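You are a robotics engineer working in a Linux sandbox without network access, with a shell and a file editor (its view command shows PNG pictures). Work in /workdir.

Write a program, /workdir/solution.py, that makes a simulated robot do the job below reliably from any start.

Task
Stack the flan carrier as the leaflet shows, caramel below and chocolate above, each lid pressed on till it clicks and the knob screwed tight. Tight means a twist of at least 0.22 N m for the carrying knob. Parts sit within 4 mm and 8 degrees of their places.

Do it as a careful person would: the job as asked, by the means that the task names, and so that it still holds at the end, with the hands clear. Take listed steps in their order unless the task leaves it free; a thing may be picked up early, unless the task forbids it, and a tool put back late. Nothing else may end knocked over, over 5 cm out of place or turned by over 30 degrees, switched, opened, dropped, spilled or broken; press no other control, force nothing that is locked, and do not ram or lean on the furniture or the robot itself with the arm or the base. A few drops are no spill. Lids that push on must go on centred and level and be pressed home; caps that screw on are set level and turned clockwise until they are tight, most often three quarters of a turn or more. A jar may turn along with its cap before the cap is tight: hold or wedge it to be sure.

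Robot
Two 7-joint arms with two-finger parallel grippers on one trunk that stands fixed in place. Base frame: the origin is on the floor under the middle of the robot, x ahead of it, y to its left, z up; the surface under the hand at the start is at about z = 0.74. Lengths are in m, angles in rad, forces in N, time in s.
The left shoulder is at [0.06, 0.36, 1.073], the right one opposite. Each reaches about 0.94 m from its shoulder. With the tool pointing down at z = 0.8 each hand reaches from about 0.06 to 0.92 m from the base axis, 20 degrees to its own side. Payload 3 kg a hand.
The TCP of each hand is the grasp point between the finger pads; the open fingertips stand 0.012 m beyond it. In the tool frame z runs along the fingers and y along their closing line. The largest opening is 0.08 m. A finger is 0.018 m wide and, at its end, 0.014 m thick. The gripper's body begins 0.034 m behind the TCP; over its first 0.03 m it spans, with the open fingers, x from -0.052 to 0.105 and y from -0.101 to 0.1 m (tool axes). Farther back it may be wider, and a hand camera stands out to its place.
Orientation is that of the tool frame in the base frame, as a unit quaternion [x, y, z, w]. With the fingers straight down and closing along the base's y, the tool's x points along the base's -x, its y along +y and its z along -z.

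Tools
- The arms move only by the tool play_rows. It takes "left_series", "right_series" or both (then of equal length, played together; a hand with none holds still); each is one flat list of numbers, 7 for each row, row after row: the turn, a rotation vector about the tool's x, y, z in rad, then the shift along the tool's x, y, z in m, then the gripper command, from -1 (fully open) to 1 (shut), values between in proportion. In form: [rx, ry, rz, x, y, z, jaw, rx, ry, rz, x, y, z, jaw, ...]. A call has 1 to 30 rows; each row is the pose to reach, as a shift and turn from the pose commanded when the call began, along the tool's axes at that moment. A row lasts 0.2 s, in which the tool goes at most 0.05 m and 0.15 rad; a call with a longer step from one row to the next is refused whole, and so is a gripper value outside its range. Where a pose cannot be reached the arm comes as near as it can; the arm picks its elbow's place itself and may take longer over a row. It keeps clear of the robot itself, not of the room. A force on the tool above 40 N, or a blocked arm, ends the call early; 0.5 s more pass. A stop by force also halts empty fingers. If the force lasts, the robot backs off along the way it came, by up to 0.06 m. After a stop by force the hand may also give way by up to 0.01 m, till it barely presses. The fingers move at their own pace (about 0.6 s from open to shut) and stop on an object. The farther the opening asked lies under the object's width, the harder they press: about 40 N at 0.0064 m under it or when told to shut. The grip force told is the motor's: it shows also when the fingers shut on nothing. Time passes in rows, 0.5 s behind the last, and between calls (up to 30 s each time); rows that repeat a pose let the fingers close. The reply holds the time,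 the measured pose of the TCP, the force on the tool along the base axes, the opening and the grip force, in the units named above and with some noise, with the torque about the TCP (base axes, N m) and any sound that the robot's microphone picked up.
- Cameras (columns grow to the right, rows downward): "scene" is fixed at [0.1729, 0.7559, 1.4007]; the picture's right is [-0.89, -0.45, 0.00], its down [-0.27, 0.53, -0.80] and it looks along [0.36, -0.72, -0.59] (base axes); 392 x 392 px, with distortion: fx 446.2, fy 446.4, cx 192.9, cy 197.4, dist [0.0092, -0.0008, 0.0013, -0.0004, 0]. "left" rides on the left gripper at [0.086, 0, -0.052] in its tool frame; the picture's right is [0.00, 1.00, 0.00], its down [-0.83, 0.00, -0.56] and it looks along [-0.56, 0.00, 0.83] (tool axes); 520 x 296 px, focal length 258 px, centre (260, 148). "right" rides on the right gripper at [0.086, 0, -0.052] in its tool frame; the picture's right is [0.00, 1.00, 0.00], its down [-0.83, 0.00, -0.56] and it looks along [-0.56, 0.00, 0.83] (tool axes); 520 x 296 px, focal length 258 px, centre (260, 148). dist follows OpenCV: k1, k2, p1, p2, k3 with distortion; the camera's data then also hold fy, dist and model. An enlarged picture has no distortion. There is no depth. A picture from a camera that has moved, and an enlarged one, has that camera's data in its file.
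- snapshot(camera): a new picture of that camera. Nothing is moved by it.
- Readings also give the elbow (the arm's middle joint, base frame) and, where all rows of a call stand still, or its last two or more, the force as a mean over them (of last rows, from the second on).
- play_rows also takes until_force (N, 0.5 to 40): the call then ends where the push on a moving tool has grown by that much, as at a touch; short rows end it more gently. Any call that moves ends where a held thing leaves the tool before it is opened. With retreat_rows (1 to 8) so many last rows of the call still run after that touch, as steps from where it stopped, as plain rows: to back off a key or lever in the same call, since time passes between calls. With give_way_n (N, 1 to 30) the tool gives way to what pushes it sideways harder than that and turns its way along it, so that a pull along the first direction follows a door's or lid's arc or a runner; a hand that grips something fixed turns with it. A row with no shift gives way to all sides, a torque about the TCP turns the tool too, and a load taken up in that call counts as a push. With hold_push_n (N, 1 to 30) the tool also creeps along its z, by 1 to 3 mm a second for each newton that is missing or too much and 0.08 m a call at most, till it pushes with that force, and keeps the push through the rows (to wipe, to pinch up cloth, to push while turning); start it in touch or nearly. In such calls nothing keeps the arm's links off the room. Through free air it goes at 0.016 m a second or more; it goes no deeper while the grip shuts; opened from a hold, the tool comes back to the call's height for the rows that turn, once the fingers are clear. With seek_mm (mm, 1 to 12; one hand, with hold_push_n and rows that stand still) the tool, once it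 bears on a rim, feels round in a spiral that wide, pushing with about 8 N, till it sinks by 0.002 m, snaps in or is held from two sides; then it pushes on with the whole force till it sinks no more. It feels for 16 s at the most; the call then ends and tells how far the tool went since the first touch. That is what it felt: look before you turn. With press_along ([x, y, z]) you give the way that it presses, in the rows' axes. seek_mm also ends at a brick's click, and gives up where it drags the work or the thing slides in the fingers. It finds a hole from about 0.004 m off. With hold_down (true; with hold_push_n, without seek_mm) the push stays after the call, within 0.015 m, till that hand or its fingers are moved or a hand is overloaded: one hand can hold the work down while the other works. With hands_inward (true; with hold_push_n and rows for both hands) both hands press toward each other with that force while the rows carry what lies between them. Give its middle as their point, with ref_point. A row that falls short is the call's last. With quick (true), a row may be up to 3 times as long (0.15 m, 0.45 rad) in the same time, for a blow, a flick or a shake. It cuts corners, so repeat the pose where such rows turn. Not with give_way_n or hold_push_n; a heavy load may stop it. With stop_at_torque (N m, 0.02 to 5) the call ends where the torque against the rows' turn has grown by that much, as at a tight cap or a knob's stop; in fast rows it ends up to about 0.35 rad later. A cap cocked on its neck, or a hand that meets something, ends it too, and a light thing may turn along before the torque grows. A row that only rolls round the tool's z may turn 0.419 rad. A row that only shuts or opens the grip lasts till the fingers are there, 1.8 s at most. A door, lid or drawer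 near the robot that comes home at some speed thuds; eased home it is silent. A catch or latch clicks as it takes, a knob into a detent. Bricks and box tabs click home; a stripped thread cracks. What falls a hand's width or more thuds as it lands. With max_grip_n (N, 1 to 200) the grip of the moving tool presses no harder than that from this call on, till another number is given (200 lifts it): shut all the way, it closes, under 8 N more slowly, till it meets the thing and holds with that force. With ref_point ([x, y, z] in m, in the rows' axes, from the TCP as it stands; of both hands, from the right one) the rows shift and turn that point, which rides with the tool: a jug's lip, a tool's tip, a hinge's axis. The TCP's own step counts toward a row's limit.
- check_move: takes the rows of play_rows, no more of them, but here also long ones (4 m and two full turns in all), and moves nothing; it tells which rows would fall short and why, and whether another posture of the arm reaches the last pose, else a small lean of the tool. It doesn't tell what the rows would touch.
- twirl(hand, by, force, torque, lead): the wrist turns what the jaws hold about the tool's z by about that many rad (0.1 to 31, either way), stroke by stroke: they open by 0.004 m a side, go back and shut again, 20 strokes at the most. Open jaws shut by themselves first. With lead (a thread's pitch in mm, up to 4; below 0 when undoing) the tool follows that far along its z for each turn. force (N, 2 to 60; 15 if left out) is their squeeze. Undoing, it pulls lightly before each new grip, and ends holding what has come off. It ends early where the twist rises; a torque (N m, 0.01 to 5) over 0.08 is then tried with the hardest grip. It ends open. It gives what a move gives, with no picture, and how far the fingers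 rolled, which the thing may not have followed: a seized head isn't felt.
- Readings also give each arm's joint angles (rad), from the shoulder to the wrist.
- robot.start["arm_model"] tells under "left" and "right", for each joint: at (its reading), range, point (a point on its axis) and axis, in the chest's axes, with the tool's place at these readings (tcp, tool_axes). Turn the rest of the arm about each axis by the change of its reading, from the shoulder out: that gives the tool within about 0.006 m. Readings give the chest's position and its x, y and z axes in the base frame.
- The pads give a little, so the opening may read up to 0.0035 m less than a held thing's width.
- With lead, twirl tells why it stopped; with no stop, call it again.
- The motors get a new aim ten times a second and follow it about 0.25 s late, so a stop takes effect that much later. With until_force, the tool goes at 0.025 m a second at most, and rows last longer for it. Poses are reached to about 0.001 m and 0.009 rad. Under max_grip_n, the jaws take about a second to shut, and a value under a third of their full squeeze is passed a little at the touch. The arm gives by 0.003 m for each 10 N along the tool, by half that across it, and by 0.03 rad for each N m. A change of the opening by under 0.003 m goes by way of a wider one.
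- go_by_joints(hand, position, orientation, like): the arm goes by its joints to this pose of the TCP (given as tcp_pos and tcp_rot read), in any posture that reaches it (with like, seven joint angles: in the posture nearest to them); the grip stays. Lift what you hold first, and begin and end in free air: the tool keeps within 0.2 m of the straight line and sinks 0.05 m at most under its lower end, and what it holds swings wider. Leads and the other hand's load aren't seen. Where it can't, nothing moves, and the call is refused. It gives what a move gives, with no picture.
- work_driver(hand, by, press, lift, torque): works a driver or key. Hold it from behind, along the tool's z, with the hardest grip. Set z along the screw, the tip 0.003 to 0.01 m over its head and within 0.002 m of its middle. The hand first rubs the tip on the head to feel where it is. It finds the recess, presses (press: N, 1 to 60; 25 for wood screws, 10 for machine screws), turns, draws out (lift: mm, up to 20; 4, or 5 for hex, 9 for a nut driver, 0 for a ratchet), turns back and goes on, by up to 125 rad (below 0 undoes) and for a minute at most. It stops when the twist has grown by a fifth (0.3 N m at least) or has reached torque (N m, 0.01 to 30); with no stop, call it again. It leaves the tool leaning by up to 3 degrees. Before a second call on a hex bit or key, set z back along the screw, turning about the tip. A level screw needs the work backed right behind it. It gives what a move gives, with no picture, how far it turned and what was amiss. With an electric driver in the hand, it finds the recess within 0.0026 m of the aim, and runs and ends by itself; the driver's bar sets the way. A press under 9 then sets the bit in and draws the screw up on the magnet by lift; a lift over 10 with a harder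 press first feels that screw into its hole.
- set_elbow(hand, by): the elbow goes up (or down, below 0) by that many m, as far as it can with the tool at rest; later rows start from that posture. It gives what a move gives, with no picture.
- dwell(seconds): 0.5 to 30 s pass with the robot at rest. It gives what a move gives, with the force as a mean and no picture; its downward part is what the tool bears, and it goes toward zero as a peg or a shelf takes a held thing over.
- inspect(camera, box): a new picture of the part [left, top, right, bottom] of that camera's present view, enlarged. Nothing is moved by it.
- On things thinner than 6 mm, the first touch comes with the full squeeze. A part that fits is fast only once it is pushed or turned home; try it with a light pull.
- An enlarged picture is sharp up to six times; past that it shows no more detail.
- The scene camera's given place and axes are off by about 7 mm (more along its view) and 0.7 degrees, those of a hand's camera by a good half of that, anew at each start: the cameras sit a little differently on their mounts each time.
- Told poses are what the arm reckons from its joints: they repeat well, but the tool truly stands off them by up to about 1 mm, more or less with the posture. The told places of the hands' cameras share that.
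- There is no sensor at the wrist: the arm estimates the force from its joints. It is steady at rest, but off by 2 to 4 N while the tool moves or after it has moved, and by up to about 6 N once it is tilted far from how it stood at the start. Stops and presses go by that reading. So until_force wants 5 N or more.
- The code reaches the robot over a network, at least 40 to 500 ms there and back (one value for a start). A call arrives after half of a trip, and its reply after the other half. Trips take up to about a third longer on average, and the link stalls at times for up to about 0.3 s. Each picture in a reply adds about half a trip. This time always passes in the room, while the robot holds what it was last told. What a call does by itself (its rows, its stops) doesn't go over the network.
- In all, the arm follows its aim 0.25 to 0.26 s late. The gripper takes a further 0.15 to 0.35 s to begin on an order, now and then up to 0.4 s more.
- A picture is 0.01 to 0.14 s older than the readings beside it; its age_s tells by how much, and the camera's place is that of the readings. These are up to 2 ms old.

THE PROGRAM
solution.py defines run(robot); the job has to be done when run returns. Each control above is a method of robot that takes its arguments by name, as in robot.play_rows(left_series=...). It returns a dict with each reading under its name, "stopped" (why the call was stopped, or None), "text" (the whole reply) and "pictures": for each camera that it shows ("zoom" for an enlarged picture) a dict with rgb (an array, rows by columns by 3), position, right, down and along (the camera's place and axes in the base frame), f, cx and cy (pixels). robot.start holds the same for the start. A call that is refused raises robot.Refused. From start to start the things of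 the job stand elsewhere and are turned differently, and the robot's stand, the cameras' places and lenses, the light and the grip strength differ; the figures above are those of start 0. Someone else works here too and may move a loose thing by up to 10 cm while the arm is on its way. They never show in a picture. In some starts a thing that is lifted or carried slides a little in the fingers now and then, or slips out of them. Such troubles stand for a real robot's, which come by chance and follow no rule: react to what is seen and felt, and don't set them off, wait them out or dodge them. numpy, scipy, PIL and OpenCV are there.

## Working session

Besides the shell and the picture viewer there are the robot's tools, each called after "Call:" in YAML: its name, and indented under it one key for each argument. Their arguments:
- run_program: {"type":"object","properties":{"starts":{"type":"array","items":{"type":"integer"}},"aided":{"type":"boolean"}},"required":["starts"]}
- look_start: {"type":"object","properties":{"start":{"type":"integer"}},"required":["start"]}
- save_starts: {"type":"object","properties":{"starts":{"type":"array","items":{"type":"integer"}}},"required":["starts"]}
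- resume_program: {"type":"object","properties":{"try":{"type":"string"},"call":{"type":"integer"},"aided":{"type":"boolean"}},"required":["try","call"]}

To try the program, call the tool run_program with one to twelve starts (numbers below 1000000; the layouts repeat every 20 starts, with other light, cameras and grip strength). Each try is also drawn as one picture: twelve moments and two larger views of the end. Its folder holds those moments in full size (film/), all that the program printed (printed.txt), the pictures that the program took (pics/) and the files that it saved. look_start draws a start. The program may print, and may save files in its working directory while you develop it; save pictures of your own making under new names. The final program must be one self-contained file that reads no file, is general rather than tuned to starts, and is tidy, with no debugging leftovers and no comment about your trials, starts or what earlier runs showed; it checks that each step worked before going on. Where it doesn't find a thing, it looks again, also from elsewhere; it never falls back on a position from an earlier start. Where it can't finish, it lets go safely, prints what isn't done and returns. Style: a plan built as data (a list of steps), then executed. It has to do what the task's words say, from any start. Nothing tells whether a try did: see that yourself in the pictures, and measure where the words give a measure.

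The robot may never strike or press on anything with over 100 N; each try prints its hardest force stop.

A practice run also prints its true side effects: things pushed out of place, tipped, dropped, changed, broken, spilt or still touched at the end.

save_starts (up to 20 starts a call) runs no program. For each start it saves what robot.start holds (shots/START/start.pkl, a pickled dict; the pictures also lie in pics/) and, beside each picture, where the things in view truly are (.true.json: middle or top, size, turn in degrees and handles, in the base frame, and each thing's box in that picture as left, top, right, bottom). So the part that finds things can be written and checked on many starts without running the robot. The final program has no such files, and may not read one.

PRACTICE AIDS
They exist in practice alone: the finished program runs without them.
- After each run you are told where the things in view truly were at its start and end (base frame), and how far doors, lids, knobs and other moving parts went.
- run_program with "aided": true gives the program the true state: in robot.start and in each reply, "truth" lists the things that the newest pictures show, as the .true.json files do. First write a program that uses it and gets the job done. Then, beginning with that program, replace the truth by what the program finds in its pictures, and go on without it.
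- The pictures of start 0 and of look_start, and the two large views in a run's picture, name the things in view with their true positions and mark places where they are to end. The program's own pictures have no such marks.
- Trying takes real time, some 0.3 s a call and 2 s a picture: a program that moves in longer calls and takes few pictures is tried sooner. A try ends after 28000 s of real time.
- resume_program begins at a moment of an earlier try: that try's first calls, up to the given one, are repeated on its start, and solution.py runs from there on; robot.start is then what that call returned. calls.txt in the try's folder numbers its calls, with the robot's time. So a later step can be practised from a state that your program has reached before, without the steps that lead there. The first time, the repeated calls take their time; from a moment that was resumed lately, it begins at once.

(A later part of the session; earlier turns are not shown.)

Call:
run_program:
  starts: [46,56,58,40,41,42,44,47,48,57,59,54]
  aided: true

```text
start 46: the program ran to its end; ended at 1017 s after 413 calls; force stops 0; side effects: none; picture: runs/025_start46/film.png
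truly, at the start (base frame, m): flan carrier base middle [0.54, 0.08, 0.808], turned -90.0 degrees; short spacer middle [0.587, -0.116, 0.75], turned -162.0 degrees; cup rack middle [0.424, 0.355, 0.751], turned -87.0 degrees; caramel flan cup middle [0.67, 0.052, 0.76], turned 118.0 degrees; caramel flan cup middle [0.667, -0.164, 0.76], turned 133.0 degrees; caramel flan cup middle [0.526, 0.226, 0.76], turned -152.0 degrees; long spacer middle [0.742, -0.161, 0.76], turned -179.0 degrees; cup rack middle [0.698, 0.393, 0.751], turned -91.0 degrees; chocolate flan cup middle [0.391, 0.174, 0.76], turned 139.0 degrees; chocolate flan cup middle [0.452, -0.058, 0.76], turned -177.0 degrees; chocolate flan cup middle [0.637, 0.258, 0.76], turned 134.0 degrees; thick washer middle [0.366, 0.084, 0.744], turned 68.0 degrees; flan lid middle [0.511, -0.152, 0.751], turned 2.0 degrees; flan lid middle [0.408, -0.226, 0.751], turned -15.0 degrees; flan lid middle [0.5, -0.235, 0.751], turned 84.0 degrees; flan lid middle [0.659, -0.069, 0.751], turned -125.0 degrees
truly, at the end (base frame, m): flan carrier base middle [0.538, 0.079, 0.808], turned -90.0 degrees; short spacer middle [0.538, 0.079, 0.758], turned -163.0 degrees; cup rack middle [0.526, 0.082, 0.779], turned -104.0 degrees; caramel flan cup middle [0.552, 0.033, 0.772], turned 113.0 degrees; caramel flan cup middle [0.492, 0.089, 0.772], turned 83.0 degrees; caramel flan cup middle [0.572, 0.113, 0.772], turned -60.0 degrees; long spacer middle [0.537, 0.079, 0.81], turned 155.0 degrees; cup rack middle [0.63, 0.281, 0.791], turned -94.0 degrees; chocolate flan cup middle [0.391, 0.153, 0.76], turned 140.0 degrees; chocolate flan cup middle [0.452, -0.058, 0.76], turned -177.0 degrees; chocolate flan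 cup middle [0.638, 0.261, 0.76], turned 134.0 degrees; thick washer middle [0.376, 0.11, 0.744], turned 71.0 degrees; flan lid middle [0.572, 0.113, 0.797], turned 48.0 degrees; flan lid middle [0.631, 0.177, 0.754], turned -48.0 degrees; flan lid middle [0.552, 0.033, 0.797], turned 154.0 degrees; flan lid middle [0.658, -0.069, 0.751], turned -125.0 degrees

start 56: the program ran to its end; ended at 925 s after 465 calls; force stops 0; side effects: none; picture: runs/025_start56/film.png
truly, at the start (base frame, m): flan carrier base middle [0.535, 0.131, 0.808], turned -86.0 degrees; short spacer middle [0.489, -0.022, 0.75], turned -166.0 degrees; cup rack middle [0.398, 0.442, 0.751], turned -7.0 degrees; caramel flan cup middle [0.352, 0.316, 0.76], turned -103.0 degrees; caramel flan cup middle [0.652, -0.019, 0.76], turned 63.0 degrees; caramel flan cup middle [0.574, 0.292, 0.76], turned -109.0 degrees; long spacer middle [0.346, -0.002, 0.76], turned 134.0 degrees; cup rack middle [0.59, 0.439, 0.751], turned -101.0 degrees; chocolate flan cup middle [0.439, 0.271, 0.76], turned 156.0 degrees; chocolate flan cup middle [0.391, 0.102, 0.76], turned -34.0 degrees; chocolate flan cup middle [0.663, 0.268, 0.76], turned -126.0 degrees; thick washer middle [0.357, -0.053, 0.744], turned 30.0 degrees; flan lid middle [0.668, 0.114, 0.751], turned 104.0 degrees; flan lid middle [0.407, 0.014, 0.751], turned 178.0 degrees; flan lid middle [0.561, -0.132, 0.751], turned -42.0 degrees; flan lid middle [0.443, -0.138, 0.751], turned -134.0 degrees
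truly, at the end (base frame, m): flan carrier base middle [0.536, 0.132, 0.808], turned -86.0 degrees; short spacer middle [0.536, 0.132, 0.758], turned -119.0 degrees; cup rack middle [0.524, 0.13, 0.779], turned -83.0 degrees; caramel flan cup middle [0.488, 0.126, 0.772], turned -145.0 degrees; caramel flan cup middle [0.554, 0.175, 0.772], turned 120.0 degrees; long spacer middle [0.536, 0.132, 0.81], turned 104.0 degrees; cup rack middle [0.525, 0.129, 0.841], turned -74.0 degrees; chocolate flan cup middle [0.549, 0.179, 0.834], turned -107.0 degrees; chocolate flan cup middle [0.49, 0.119, 0.834], turned -1.0 degrees; chocolate flan cup middle [0.57, 0.098, 0.834], turned 143.0 degrees; thick washer middle [0.536, 0.132, 0.856], turned 71.0 degrees; flan lid middle [0.488, 0.125, 0.797], turned 150.0 degrees; flan lid middle [0.554, 0.175, 0.797], turned -132.0 degrees; flan lid middle [0.564, 0.095, 0.797], turned -101.0 degrees; flan lid middle [0.57, 0.098, 0.859], turned 172.0 degrees; flan lid middle [0.549, 0.179, 0.861], turned 147.0 degrees

start 58: the program ran to its end; ended at 670 s after 368 calls; force stops 0; side effects: fl cup5 is still touched; fl cup4 does not stay where it was left; picture: runs/025_start58/film.png
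truly, at the start (base frame, m): flan carrier base middle [0.51, 0.076, 0.808], turned -90.0 degrees; short spacer middle [0.363, -0.204, 0.75], turned -143.0 degrees; cup rack middle [0.412, 0.365, 0.751], turned 10.0 degrees; caramel flan cup middle [0.387, 0.122, 0.76], turned 0.0 degrees; caramel flan cup middle [0.637, 0.033, 0.76], turned -114.0 degrees; caramel flan cup middle [0.363, 0.235, 0.76], turned 84.0 degrees; long spacer middle [0.482, -0.229, 0.76], turned -126.0 degrees; cup rack middle [0.582, 0.369, 0.751], turned -2.0 degrees; chocolate flan cup middle [0.452, 0.228, 0.76], turned -163.0 degrees; chocolate flan cup middle [0.475, -0.071, 0.76], turned -96.0 degrees; chocolate flan cup middle [0.604, 0.219, 0.76], turned 172.0 degrees; thick washer middle [0.433, -0.196, 0.744], turned 40.0 degrees; flan lid middle [0.626, -0.141, 0.751], turned -69.0 degrees; flan lid middle [0.378, -0.01, 0.751], turned 102.0 degrees; flan lid middle [0.547, -0.248, 0.751], turned -173.0 degrees; flan lid middle [0.54, -0.162, 0.751], turned 2.0 degrees
truly, at the end (base frame, m): flan carrier base middle [0.508, 0.073, 0.808], turned -90.0 degrees; short spacer middle [0.508, 0.073, 0.758], turned 176.0 degrees; cup rack middle [0.511, 0.062, 0.779], turned 14.0 degrees; caramel flan cup middle [0.463, 0.087, 0.772], turned -142.0 degrees; caramel flan cup middle [0.519, 0.028, 0.772], turned -58.0 degrees; caramel flan cup middle [0.542, 0.106, 0.772], turned 147.0 degrees; long spacer middle [0.508, 0.073, 0.81], turned -102.0 degrees; cup rack middle [0.519, 0.069, 0.841], turned 69.0 degrees; chocolate flan cup middle [0.501, 0.119, 0.833], turned 42.0 degrees; chocolate flan cup middle [0.47, 0.043, 0.835], turned -158.0 degrees; chocolate flan cup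 middle [0.52, 0.56, 1.098], turned 171.0 degrees; thick washer middle [0.433, -0.196, 0.744], turned 40.0 degrees; flan lid middle [0.519, 0.028, 0.798], turned -25.0 degrees; flan lid middle [0.463, 0.087, 0.799], turned -13.0 degrees; flan lid middle [0.542, 0.106, 0.797], turned -115.0 degrees; flan lid middle [0.54, -0.162, 0.751], turned 2.0 degrees

start 40: the program ran to its end; ended at 601 s after 351 calls; force stops 0; side effects: fl cup2 is still touched; picture: runs/025_start40/film.png
truly, at the start (base frame, m): flan carrier base middle [0.59, 0.08, 0.808], turned -90.0 degrees; short spacer middle [0.532, -0.251, 0.75], turned 169.0 degrees; cup rack middle [0.468, 0.312, 0.751], turned -1.0 degrees; caramel flan cup middle [0.38, 0.074, 0.76], turned -141.0 degrees; caramel flan cup middle [0.596, -0.1, 0.76], turned 7.0 degrees; caramel flan cup middle [0.605, 0.239, 0.76], turned -79.0 degrees; long spacer middle [0.537, -0.115, 0.76], turned 93.0 degrees; cup rack middle [0.686, 0.356, 0.751], turned 2.0 degrees; chocolate flan cup middle [0.455, 0.169, 0.76], turned 131.0 degrees; chocolate flan cup middle [0.467, 0.058, 0.76], turned -107.0 degrees; chocolate flan cup middle [0.707, 0.21, 0.76], turned -54.0 degrees; thick washer middle [0.39, -0.144, 0.744], turned 24.0 degrees; flan lid middle [0.725, -0.2, 0.751], turned -14.0 degrees; flan lid middle [0.427, -0.05, 0.751], turned -79.0 degrees; flan lid middle [0.389, -0.227, 0.751], turned 164.0 degrees; flan lid middle [0.495, -0.192, 0.751], turned -89.0 degrees
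truly, at the end (base frame, m): flan carrier base middle [0.59, 0.08, 0.808], turned -90.0 degrees; short spacer middle [0.59, 0.08, 0.758], turned -124.0 degrees; cup rack middle [0.535, 0.071, 0.759], turned 8.0 degrees; caramel flan cup middle [0.52, 0.211, 0.76], turned 142.0 degrees; caramel flan cup middle [0.612, 0.124, 0.772], turned 28.0 degrees; caramel flan cup middle [0.523, 0.561, 1.103], turned -74.0 degrees; long spacer middle [0.537, -0.115, 0.76], turned 93.0 degrees; cup rack middle [0.597, 0.071, 0.779], turned 34.0 degrees; chocolate flan cup middle [0.455, 0.169, 0.76], turned 131.0 degrees; chocolate flan cup middle [0.465, 0.054, 0.76], turned -108.0 degrees; chocolate flan cup middle [0.707, 0.21, 0.76], turned -54.0 degrees; thick washer middle [0.39, -0.144, 0.744], turned 24.0 degrees; flan lid middle [0.725, -0.2, 0.751], turned -14.0 degrees; flan lid middle [0.427, -0.05, 0.751], turned -79.0 degrees; flan lid middle [0.389, -0.227, 0.751], turned 164.0 degrees; flan lid middle [0.495, -0.192, 0.751], turned -89.0 degrees

start 41: the program ran to its end; ended at 934 s after 485 calls; force stops 0; side effects: none; picture: runs/025_start41/film.png
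truly, at the start (base frame, m): flan carrier base middle [0.566, 0.119, 0.808], turned -85.0 degrees; short spacer middle [0.489, -0.199, 0.75], turned -136.0 degrees; cup rack middle [0.481, 0.402, 0.751], turned -82.0 degrees; caramel flan cup middle [0.412, 0.278, 0.76], turned -84.0 degrees; caramel flan cup middle [0.712, 0.009, 0.76], turned -28.0 degrees; caramel flan cup middle [0.636, 0.262, 0.76], turned 56.0 degrees; long spacer middle [0.417, -0.144, 0.76], turned 125.0 degrees; cup rack middle [0.69, 0.449, 0.751], turned 165.0 degrees; chocolate flan cup middle [0.542, 0.263, 0.76], turned -74.0 degrees; chocolate flan cup middle [0.528, -0.013, 0.76], turned 178.0 degrees; chocolate flan cup middle [0.716, 0.269, 0.76], turned -89.0 degrees; thick washer middle [0.409, -0.202, 0.744], turned 177.0 degrees; flan lid middle [0.685, -0.096, 0.751], turned -91.0 degrees; flan lid middle [0.396, -0.006, 0.751], turned -65.0 degrees; flan lid middle [0.606, -0.197, 0.751], turned -81.0 degrees; flan lid middle [0.623, -0.017, 0.751], turned -94.0 degrees
truly, at the end (base frame, m): flan carrier base middle [0.567, 0.116, 0.808], turned -85.0 degrees; short spacer middle [0.567, 0.116, 0.758], turned -141.0 degrees; cup rack middle [0.555, 0.114, 0.779], turned -81.0 degrees; caramel flan cup middle [0.584, 0.161, 0.772], turned 14.0 degrees; caramel flan cup middle [0.52, 0.109, 0.772], turned -72.0 degrees; long spacer middle [0.567, 0.116, 0.81], turned 99.0 degrees; cup rack middle [0.565, 0.104, 0.841], turned -9.0 degrees; chocolate flan cup middle [0.56, 0.07, 0.834], turned 110.0 degrees; chocolate flan cup middle [0.611, 0.133, 0.834], turned 91.0 degrees; chocolate flan cup middle [0.529, 0.147, 0.834], turned -92.0 degrees; thick washer middle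 [0.566, 0.116, 0.856], turned 149.0 degrees; flan lid middle [0.596, 0.079, 0.797], turned -129.0 degrees; flan lid middle [0.584, 0.162, 0.799], turned 46.0 degrees; flan lid middle [0.52, 0.109, 0.797], turned -83.0 degrees; flan lid middle [0.611, 0.133, 0.859], turned -101.0 degrees; flan lid middle [0.529, 0.147, 0.859], turned -26.0 degrees

start 42: the program ran to its end; ended at 371 s after 166 calls; force stops 0; side effects: none; picture: runs/025_start42/film.png
truly, at the start (base frame, m): flan carrier base middle [0.64, 0.18, 0.808], turned -90.0 degrees; short spacer middle [0.523, -0.087, 0.75], turned -93.0 degrees; cup rack middle [0.518, 0.466, 0.751], turned -55.0 degrees; caramel flan cup middle [0.459, 0.32, 0.76], turned -96.0 degrees; caramel flan cup middle [0.68, -0.112, 0.76], turned 136.0 degrees; caramel flan cup middle [0.745, 0.317, 0.76], turned -89.0 degrees; long spacer middle [0.509, -0.15, 0.76], turned 108.0 degrees; cup rack middle [0.768, 0.495, 0.751], turned -105.0 degrees; chocolate flan cup middle [0.624, 0.321, 0.76], turned -90.0 degrees; chocolate flan cup middle [0.534, 0.045, 0.76], turned -102.0 degrees; chocolate flan cup middle [0.769, 0.175, 0.76], turned -109.0 degrees; thick washer middle [0.595, -0.118, 0.744], turned -146.0 degrees; flan lid middle [0.752, 0.008, 0.751], turned -120.0 degrees; flan lid middle [0.491, 0.229, 0.751], turned -11.0 degrees; flan lid middle [0.647, 0.008, 0.751], turned 167.0 degrees; flan lid middle [0.499, 0.135, 0.751], turned -25.0 degrees
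truly, at the end (base frame, m): flan carrier base middle [0.64, 0.18, 0.808], turned -90.0 degrees; short spacer middle [0.536, -0.063, 0.75], turned -104.0 degrees; cup rack middle [0.617, 0.064, 0.751], turned 16.0 degrees; caramel flan cup middle [0.459, 0.32, 0.76], turned -96.0 degrees; caramel flan cup middle [0.68, -0.112, 0.76], turned 136.0 degrees; caramel flan cup middle [0.745, 0.317, 0.76], turned -89.0 degrees; long spacer middle [0.545, -0.011, 0.749], turned 119.0 degrees; cup rack middle [0.768, 0.495, 0.751], turned -105.0 degrees; chocolate flan cup middle [0.621, 0.352, 0.76], turned 103.0 degrees; chocolate flan cup middle [0.534, 0.045, 0.76], turned -102.0 degrees; chocolate flan cup middle [0.769, 0.175, 0.76], turned -109.0 degrees; thick washer middle [0.595, 0.047, 0.744], turned -180.0 degrees; flan lid middle [0.757, 0.004, 0.751], turned -121.0 degrees; flan lid middle [0.491, 0.229, 0.751], turned -11.0 degrees; flan lid middle [0.647, 0.008, 0.751], turned 167.0 degrees; flan lid middle [0.557, 0.156, 0.757], turned -15.0 degrees

start 44: the program ran to its end; ended at 1851 s after 831 calls; force stops 0; side effects: none; picture: runs/025_start44/film.png
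truly, at the start (base frame, m): flan carrier base middle [0.703, 0.031, 0.808], turned -103.0 degrees; short spacer middle [0.443, -0.018, 0.75], turned 88.0 degrees; cup rack middle [0.492, 0.3, 0.751], turned 119.0 degrees; caramel flan cup middle [0.402, 0.059, 0.76], turned -124.0 degrees; caramel flan cup middle [0.661, 0.203, 0.76], turned -84.0 degrees; caramel flan cup middle [0.543, 0.025, 0.76], turned -98.0 degrees; long spacer middle [0.55, -0.056, 0.76], turned -139.0 degrees; cup rack middle [0.727, 0.338, 0.751], turned -1.0 degrees; chocolate flan cup middle [0.542, 0.147, 0.76], turned 136.0 degrees; chocolate flan cup middle [0.52, -0.297, 0.76], turned -42.0 degrees; chocolate flan cup middle [0.745, 0.171, 0.76], turned -92.0 degrees; thick washer middle [0.444, -0.212, 0.744], turned -158.0 degrees; flan lid middle [0.735, -0.242, 0.751], turned -178.0 degrees; flan lid middle [0.473, -0.124, 0.751], turned -112.0 degrees; flan lid middle [0.568, -0.137, 0.751], turned -105.0 degrees; flan lid middle [0.435, -0.314, 0.751], turned -94.0 degrees
truly, at the end (base frame, m): flan carrier base middle [0.705, 0.034, 0.808], turned -102.0 degrees; cup rack middle [0.708, 0.046, 0.779], turned 165.0 degrees; caramel flan cup middle [0.739, 0.0, 0.772], turned -123.0 degrees; caramel flan cup middle [0.659, 0.021, 0.772], turned -174.0 degrees; long spacer middle [0.706, 0.034, 0.81], turned -146.0 degrees; cup rack middle [0.713, 0.044, 0.841], turned 143.0 degrees; chocolate flan cup middle [0.735, 0.071, 0.834], turned 48.0 degrees; chocolate flan cup middle [0.725, -0.009, 0.834], turned 67.0 degrees; chocolate flan cup middle [0.659, 0.041, 0.834], turned -7.0 degrees; thick washer middle [0.706, 0.035, 0.856], turned -163.0 degrees; flan lid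 middle [0.737, -0.054, 0.754], turned 116.0 degrees; flan lid middle [0.718, 0.081, 0.797], turned -49.0 degrees; flan lid middle [0.64, -0.051, 0.751], turned -69.0 degrees; flan lid middle [0.725, -0.009, 0.859], turned -116.0 degrees; flan lid middle [0.66, -0.035, 0.767], turned 53.0 degrees; flan lid middle [0.735, 0.071, 0.859], turned -10.0 degrees

start 47: the program ran to its end; ended at 371 s after 189 calls; force stops 0; side effects: none; picture: runs/025_start47/film.png
truly, at the start (base frame, m): flan carrier base middle [0.54, 0.121, 0.808], turned -84.0 degrees; short spacer middle [0.424, 0.205, 0.75], turned 90.0 degrees; cup rack middle [0.406, 0.407, 0.751], turned 4.0 degrees; caramel flan cup middle [0.377, 0.265, 0.76], turned -178.0 degrees; caramel flan cup middle [0.536, -0.119, 0.76], turned 69.0 degrees; caramel flan cup middle [0.546, 0.34, 0.76], turned 157.0 degrees; long spacer middle [0.344, -0.136, 0.76], turned -130.0 degrees; cup rack middle [0.693, 0.404, 0.751], turned -5.0 degrees; chocolate flan cup middle [0.457, 0.266, 0.76], turned -90.0 degrees; chocolate flan cup middle [0.333, -0.205, 0.76], turned -133.0 degrees; chocolate flan cup middle [0.641, 0.261, 0.76], turned -27.0 degrees; thick washer middle [0.392, 0.098, 0.744], turned -54.0 degrees; flan lid middle [0.673, -0.049, 0.751], turned -112.0 degrees; flan lid middle [0.36, 0.18, 0.751], turned 170.0 degrees; flan lid middle [0.367, -0.002, 0.751], turned 29.0 degrees; flan lid middle [0.436, -0.166, 0.751], turned -55.0 degrees
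truly, at the end (base frame, m): flan carrier base middle [0.54, 0.121, 0.808], turned -84.0 degrees; short spacer middle [0.7, 0.485, 0.749], turned -34.0 degrees; cup rack middle [0.51, 0.165, 0.799], turned -5.0 degrees; caramel flan cup middle [0.377, 0.265, 0.76], turned -178.0 degrees; caramel flan cup middle [0.536, -0.119, 0.76], turned 69.0 degrees; caramel flan cup middle [0.546, 0.34, 0.76], turned 157.0 degrees; long spacer middle [0.369, -0.109, 0.76], turned -136.0 degrees; cup rack middle [0.693, 0.404, 0.751], turned -5.0 degrees; chocolate flan cup middle [0.522, 0.163, 0.768], turned -82.0 degrees; chocolate flan cup middle [0.333, -0.205, 0.76], turned -133.0 degrees; chocolate flan cup middle [0.641, 0.261, 0.76], turned -27.0 degrees; thick washer middle [0.501, 0.113, 0.752], turned -2.0 degrees; flan lid middle [0.673, -0.049, 0.751], turned -112.0 degrees; flan lid middle [0.36, 0.18, 0.751], turned 170.0 degrees; flan lid middle [0.367, -0.002, 0.751], turned 29.0 degrees; flan lid middle [0.455, -0.121, 0.751], turned -58.0 degrees

start 48: the program ran to its end; ended at 701 s after 360 calls; force stops 0; side effects: fl lid4 is still touched; picture: runs/025_start48/film.png
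truly, at the start (base frame, m): flan carrier base middle [0.54, 0.13, 0.808], turned -90.0 degrees; short spacer middle [0.327, 0.019, 0.75], turned 74.0 degrees; cup rack middle [0.394, 0.4, 0.751], turned 83.0 degrees; caramel flan cup middle [0.605, 0.306, 0.76], turned 174.0 degrees; caramel flan cup middle [0.517, -0.011, 0.76], turned -153.0 degrees; caramel flan cup middle [0.68, 0.313, 0.76], turned 2.0 degrees; long spacer middle [0.431, -0.203, 0.76], turned -156.0 degrees; cup rack middle [0.59, 0.443, 0.751], turned 95.0 degrees; chocolate flan cup middle [0.4, 0.172, 0.76], turned -28.0 degrees; chocolate flan cup middle [0.391, 0.268, 0.76], turned -148.0 degrees; chocolate flan cup middle [0.665, 0.175, 0.76], turned -168.0 degrees; flan lid middle [0.506, -0.106, 0.751], turned -12.0 degrees; flan lid middle [0.611, -0.102, 0.751], turned 103.0 degrees; flan lid middle [0.541, -0.2, 0.751], turned -37.0 degrees; flan lid middle [0.822, -0.143, 0.751], turned 179.0 degrees; flan lid middle [0.681, -0.19, 0.751], turned -97.0 degrees
truly, at the end (base frame, m): flan carrier base middle [0.544, 0.131, 0.808], turned -90.0 degrees; cup rack middle [0.535, 0.139, 0.779], turned -133.0 degrees; caramel flan cup middle [0.51, 0.164, 0.772], turned 119.0 degrees; caramel flan cup middle [0.534, 0.084, 0.772], turned -86.0 degrees; long spacer middle [0.544, 0.131, 0.81], turned -177.0 degrees; cup rack middle [0.555, 0.135, 0.841], turned 107.0 degrees; chocolate flan cup middle [0.507, 0.164, 0.834], turned -32.0 degrees; chocolate flan cup middle [0.531, 0.083, 0.834], turned -73.0 degrees; chocolate flan cup middle [0.589, 0.145, 0.834], turned -60.0 degrees; thick washer middle [0.377, -0.149, 0.744], turned -45.0 degrees; flan lid middle [0.589,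 0.145, 0.797], turned -28.0 degrees; flan lid middle [0.534, 0.084, 0.798], turned 89.0 degrees; flan lid middle [0.51, 0.164, 0.797], turned -40.0 degrees; flan lid middle [0.822, -0.143, 0.751], turned 179.0 degrees; flan lid middle [0.519, -0.561, 1.108], turned -81.0 degrees; flan lid middle [0.503, 0.166, 0.863], turned 69.0 degrees

start 57: the program ran to its end; ended at 1229 s after 620 calls; force stops 0; side effects: none; picture: runs/025_start57/film.png
truly, at the start (base frame, m): flan carrier base middle [0.64, 0.13, 0.808], turned -90.0 degrees; short spacer middle [0.683, -0.054, 0.75], turned -117.0 degrees; cup rack middle [0.506, 0.419, 0.751], turned -102.0 degrees; caramel flan cup middle [0.457, 0.25, 0.76], turned 119.0 degrees; caramel flan cup middle [0.46, 0.119, 0.76], turned -63.0 degrees; caramel flan cup middle [0.679, 0.287, 0.76], turned 49.0 degrees; long spacer middle [0.533, 0.052, 0.76], turned 108.0 degrees; cup rack middle [0.737, 0.424, 0.751], turned -92.0 degrees; chocolate flan cup middle [0.572, 0.276, 0.76], turned 74.0 degrees; chocolate flan cup middle [0.616, 0.004, 0.76], turned -99.0 degrees; chocolate flan cup middle [0.763, 0.203, 0.76], turned -170.0 degrees; thick washer middle [0.412, -0.208, 0.744], turned 18.0 degrees; flan lid middle [0.763, -0.083, 0.751], turned -77.0 degrees; flan lid middle [0.462, 0.01, 0.751], turned -86.0 degrees; flan lid middle [0.77, 0.02, 0.751], turned -88.0 degrees; flan lid middle [0.878, -0.138, 0.751], turned 17.0 degrees
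truly, at the end (base frame, m): flan carrier base middle [0.645, 0.127, 0.808], turned -89.0 degrees; cup rack middle [0.633, 0.124, 0.779], turned -75.0 degrees; caramel flan cup middle [0.516, 0.227, 0.766], turned 80.0 degrees; caramel flan cup middle [0.599, 0.114, 0.772], turned -67.0 degrees; cup rack middle [0.656, 0.123, 0.841], turned 69.0 degrees; chocolate flan cup middle [0.608, 0.098, 0.834], turned -25.0 degrees; chocolate flan cup middle [0.69, 0.11, 0.834], turned -62.0 degrees; chocolate flan cup middle [0.637, 0.174, 0.834], turned -103.0 degrees; thick washer middle [0.564, 0.017, 0.744], turned 32.0 degrees; flan lid middle [0.763, -0.083, 0.751], turned -77.0 degrees; flan lid middle [0.656, 0.173, 0.797], turned -30.0 degrees; flan lid middle [0.598, 0.114, 0.797], turned -147.0 degrees; flan lid middle [0.637, 0.174, 0.859], turned 13.0 degrees; flan lid middle [0.69, 0.111, 0.86], turned -67.0 degrees; flan lid middle [0.608, 0.098, 0.859], turned 26.0 degrees; carrying knob middle [0.544, -0.045, 0.756], turned 132.0 degrees

start 59: the program ran to its end; ended at 1028 s after 499 calls; force stops 1, the hardest at 40 N; side effects: fl lid5 is still touched; picture: runs/025_start59/film.png
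truly, at the start (base frame, m): flan carrier base middle [0.586, 0.097, 0.808], turned -88.0 degrees; short spacer middle [0.391, -0.198, 0.75], turned 38.0 degrees; cup rack middle [0.473, 0.345, 0.751], turned -90.0 degrees; caramel flan cup middle [0.432, 0.222, 0.76], turned 64.0 degrees; caramel flan cup middle [0.695, -0.082, 0.76], turned -148.0 degrees; caramel flan cup middle [0.721, 0.121, 0.76], turned -141.0 degrees; long spacer middle [0.598, -0.281, 0.76], turned -168.0 degrees; cup rack middle [0.633, 0.408, 0.751], turned 175.0 degrees; chocolate flan cup middle [0.572, 0.227, 0.76], turned -170.0 degrees; chocolate flan cup middle [0.495, -0.085, 0.76], turned -92.0 degrees; chocolate flan cup middle [0.705, 0.233, 0.76], turned 106.0 degrees; thick washer middle [0.391, -0.254, 0.744], turned 114.0 degrees; flan lid middle [0.421, 0.059, 0.751], turned -116.0 degrees; flan lid middle [0.4, -0.088, 0.751], turned -102.0 degrees; flan lid middle [0.477, -0.222, 0.751], turned -139.0 degrees; flan lid middle [0.589, -0.143, 0.751], turned -174.0 degrees
truly, at the end (base frame, m): flan carrier base middle [0.592, 0.104, 0.808], turned -88.0 degrees; cup rack middle [0.584, 0.095, 0.779], turned -41.0 degrees; caramel flan cup middle [0.561, 0.069, 0.772], turned -135.0 degrees; caramel flan cup middle [0.575, 0.15, 0.772], turned -95.0 degrees; caramel flan cup middle [0.638, 0.095, 0.772], turned -3.0 degrees; long spacer middle [0.592, 0.104, 0.81], turned -49.0 degrees; cup rack middle [0.582, 0.11, 0.841], turned -120.0 degrees; chocolate flan cup middle [0.633, 0.127, 0.834], turned -136.0 degrees; chocolate flan cup middle [0.55, 0.128, 0.834], turned 82.0 degrees; chocolate flan cup middle [0.592, 0.055, 0.834], turned -122.0 degrees; thick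 washer middle [0.391, -0.254, 0.744], turned 114.0 degrees; flan lid middle [0.575, 0.15, 0.797], turned -82.0 degrees; flan lid middle [0.561, 0.069, 0.797], turned -54.0 degrees; flan lid middle [0.638, 0.095, 0.797], turned -83.0 degrees; flan lid middle [0.656, 0.179, 0.754], turned -141.0 degrees; flan lid middle [0.782, -0.184, 0.751], turned 160.0 degrees

start 54: the program ran to its end; ended at 921 s after 473 calls; force stops 0; side effects: fl lid5 is still touched; picture: runs/025_start54/film.png
truly, at the start (base frame, m): flan carrier base middle [0.64, 0.23, 0.808], turned -90.0 degrees; short spacer middle [0.588, -0.142, 0.75], turned -69.0 degrees; cup rack middle [0.526, 0.52, 0.751], turned -66.0 degrees; caramel flan cup middle [0.514, 0.245, 0.76], turned 178.0 degrees; caramel flan cup middle [0.821, -0.076, 0.76], turned 37.0 degrees; caramel flan cup middle [0.679, 0.36, 0.76], turned -91.0 degrees; long spacer middle [0.54, 0.022, 0.76], turned -173.0 degrees; cup rack middle [0.85, 0.563, 0.751], turned -15.0 degrees; chocolate flan cup middle [0.439, 0.328, 0.76], turned 153.0 degrees; chocolate flan cup middle [0.768, 0.258, 0.76], turned 38.0 degrees; chocolate flan cup middle [0.558, 0.354, 0.76], turned -3.0 degrees; thick washer middle [0.494, -0.124, 0.744], turned -118.0 degrees; flan lid middle [0.738, 0.068, 0.751], turned -152.0 degrees; flan lid middle [0.436, 0.192, 0.751], turned 3.0 degrees; flan lid middle [0.575, -0.061, 0.751], turned -32.0 degrees; flan lid middle [0.45, -0.043, 0.751], turned 84.0 degrees
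truly, at the end (base frame, m): flan carrier base middle [0.634, 0.231, 0.808], turned -90.0 degrees; short spacer middle [0.634, 0.231, 0.758], turned -14.0 degrees; cup rack middle [0.623, 0.232, 0.779], turned -95.0 degrees; caramel flan cup middle [0.586, 0.235, 0.772], turned -137.0 degrees; caramel flan cup middle [0.661, 0.271, 0.772], turned 134.0 degrees; caramel flan cup middle [0.655, 0.186, 0.772], turned -144.0 degrees; long spacer middle [0.634, 0.232, 0.81], turned -93.0 degrees; cup rack middle [0.622, 0.232, 0.842], turned -96.0 degrees; chocolate flan cup middle [0.653, 0.187, 0.833], turned -18.0 degrees; chocolate flan cup middle [0.796, 0.354, 0.76], turned 72.0 degrees; chocolate flan cup middle [0.661, 0.269, 0.833], turned -100.0 degrees; thick washer middle [0.494, -0.124, 0.744], turned -118.0 degrees; flan lid middle [0.662, 0.271, 0.797], turned -62.0 degrees; flan lid middle [0.586, 0.236, 0.798], turned 96.0 degrees; flan lid middle [0.655, 0.187, 0.797], turned -96.0 degrees; flan lid middle [0.654, 0.187, 0.859], turned -25.0 degrees
```

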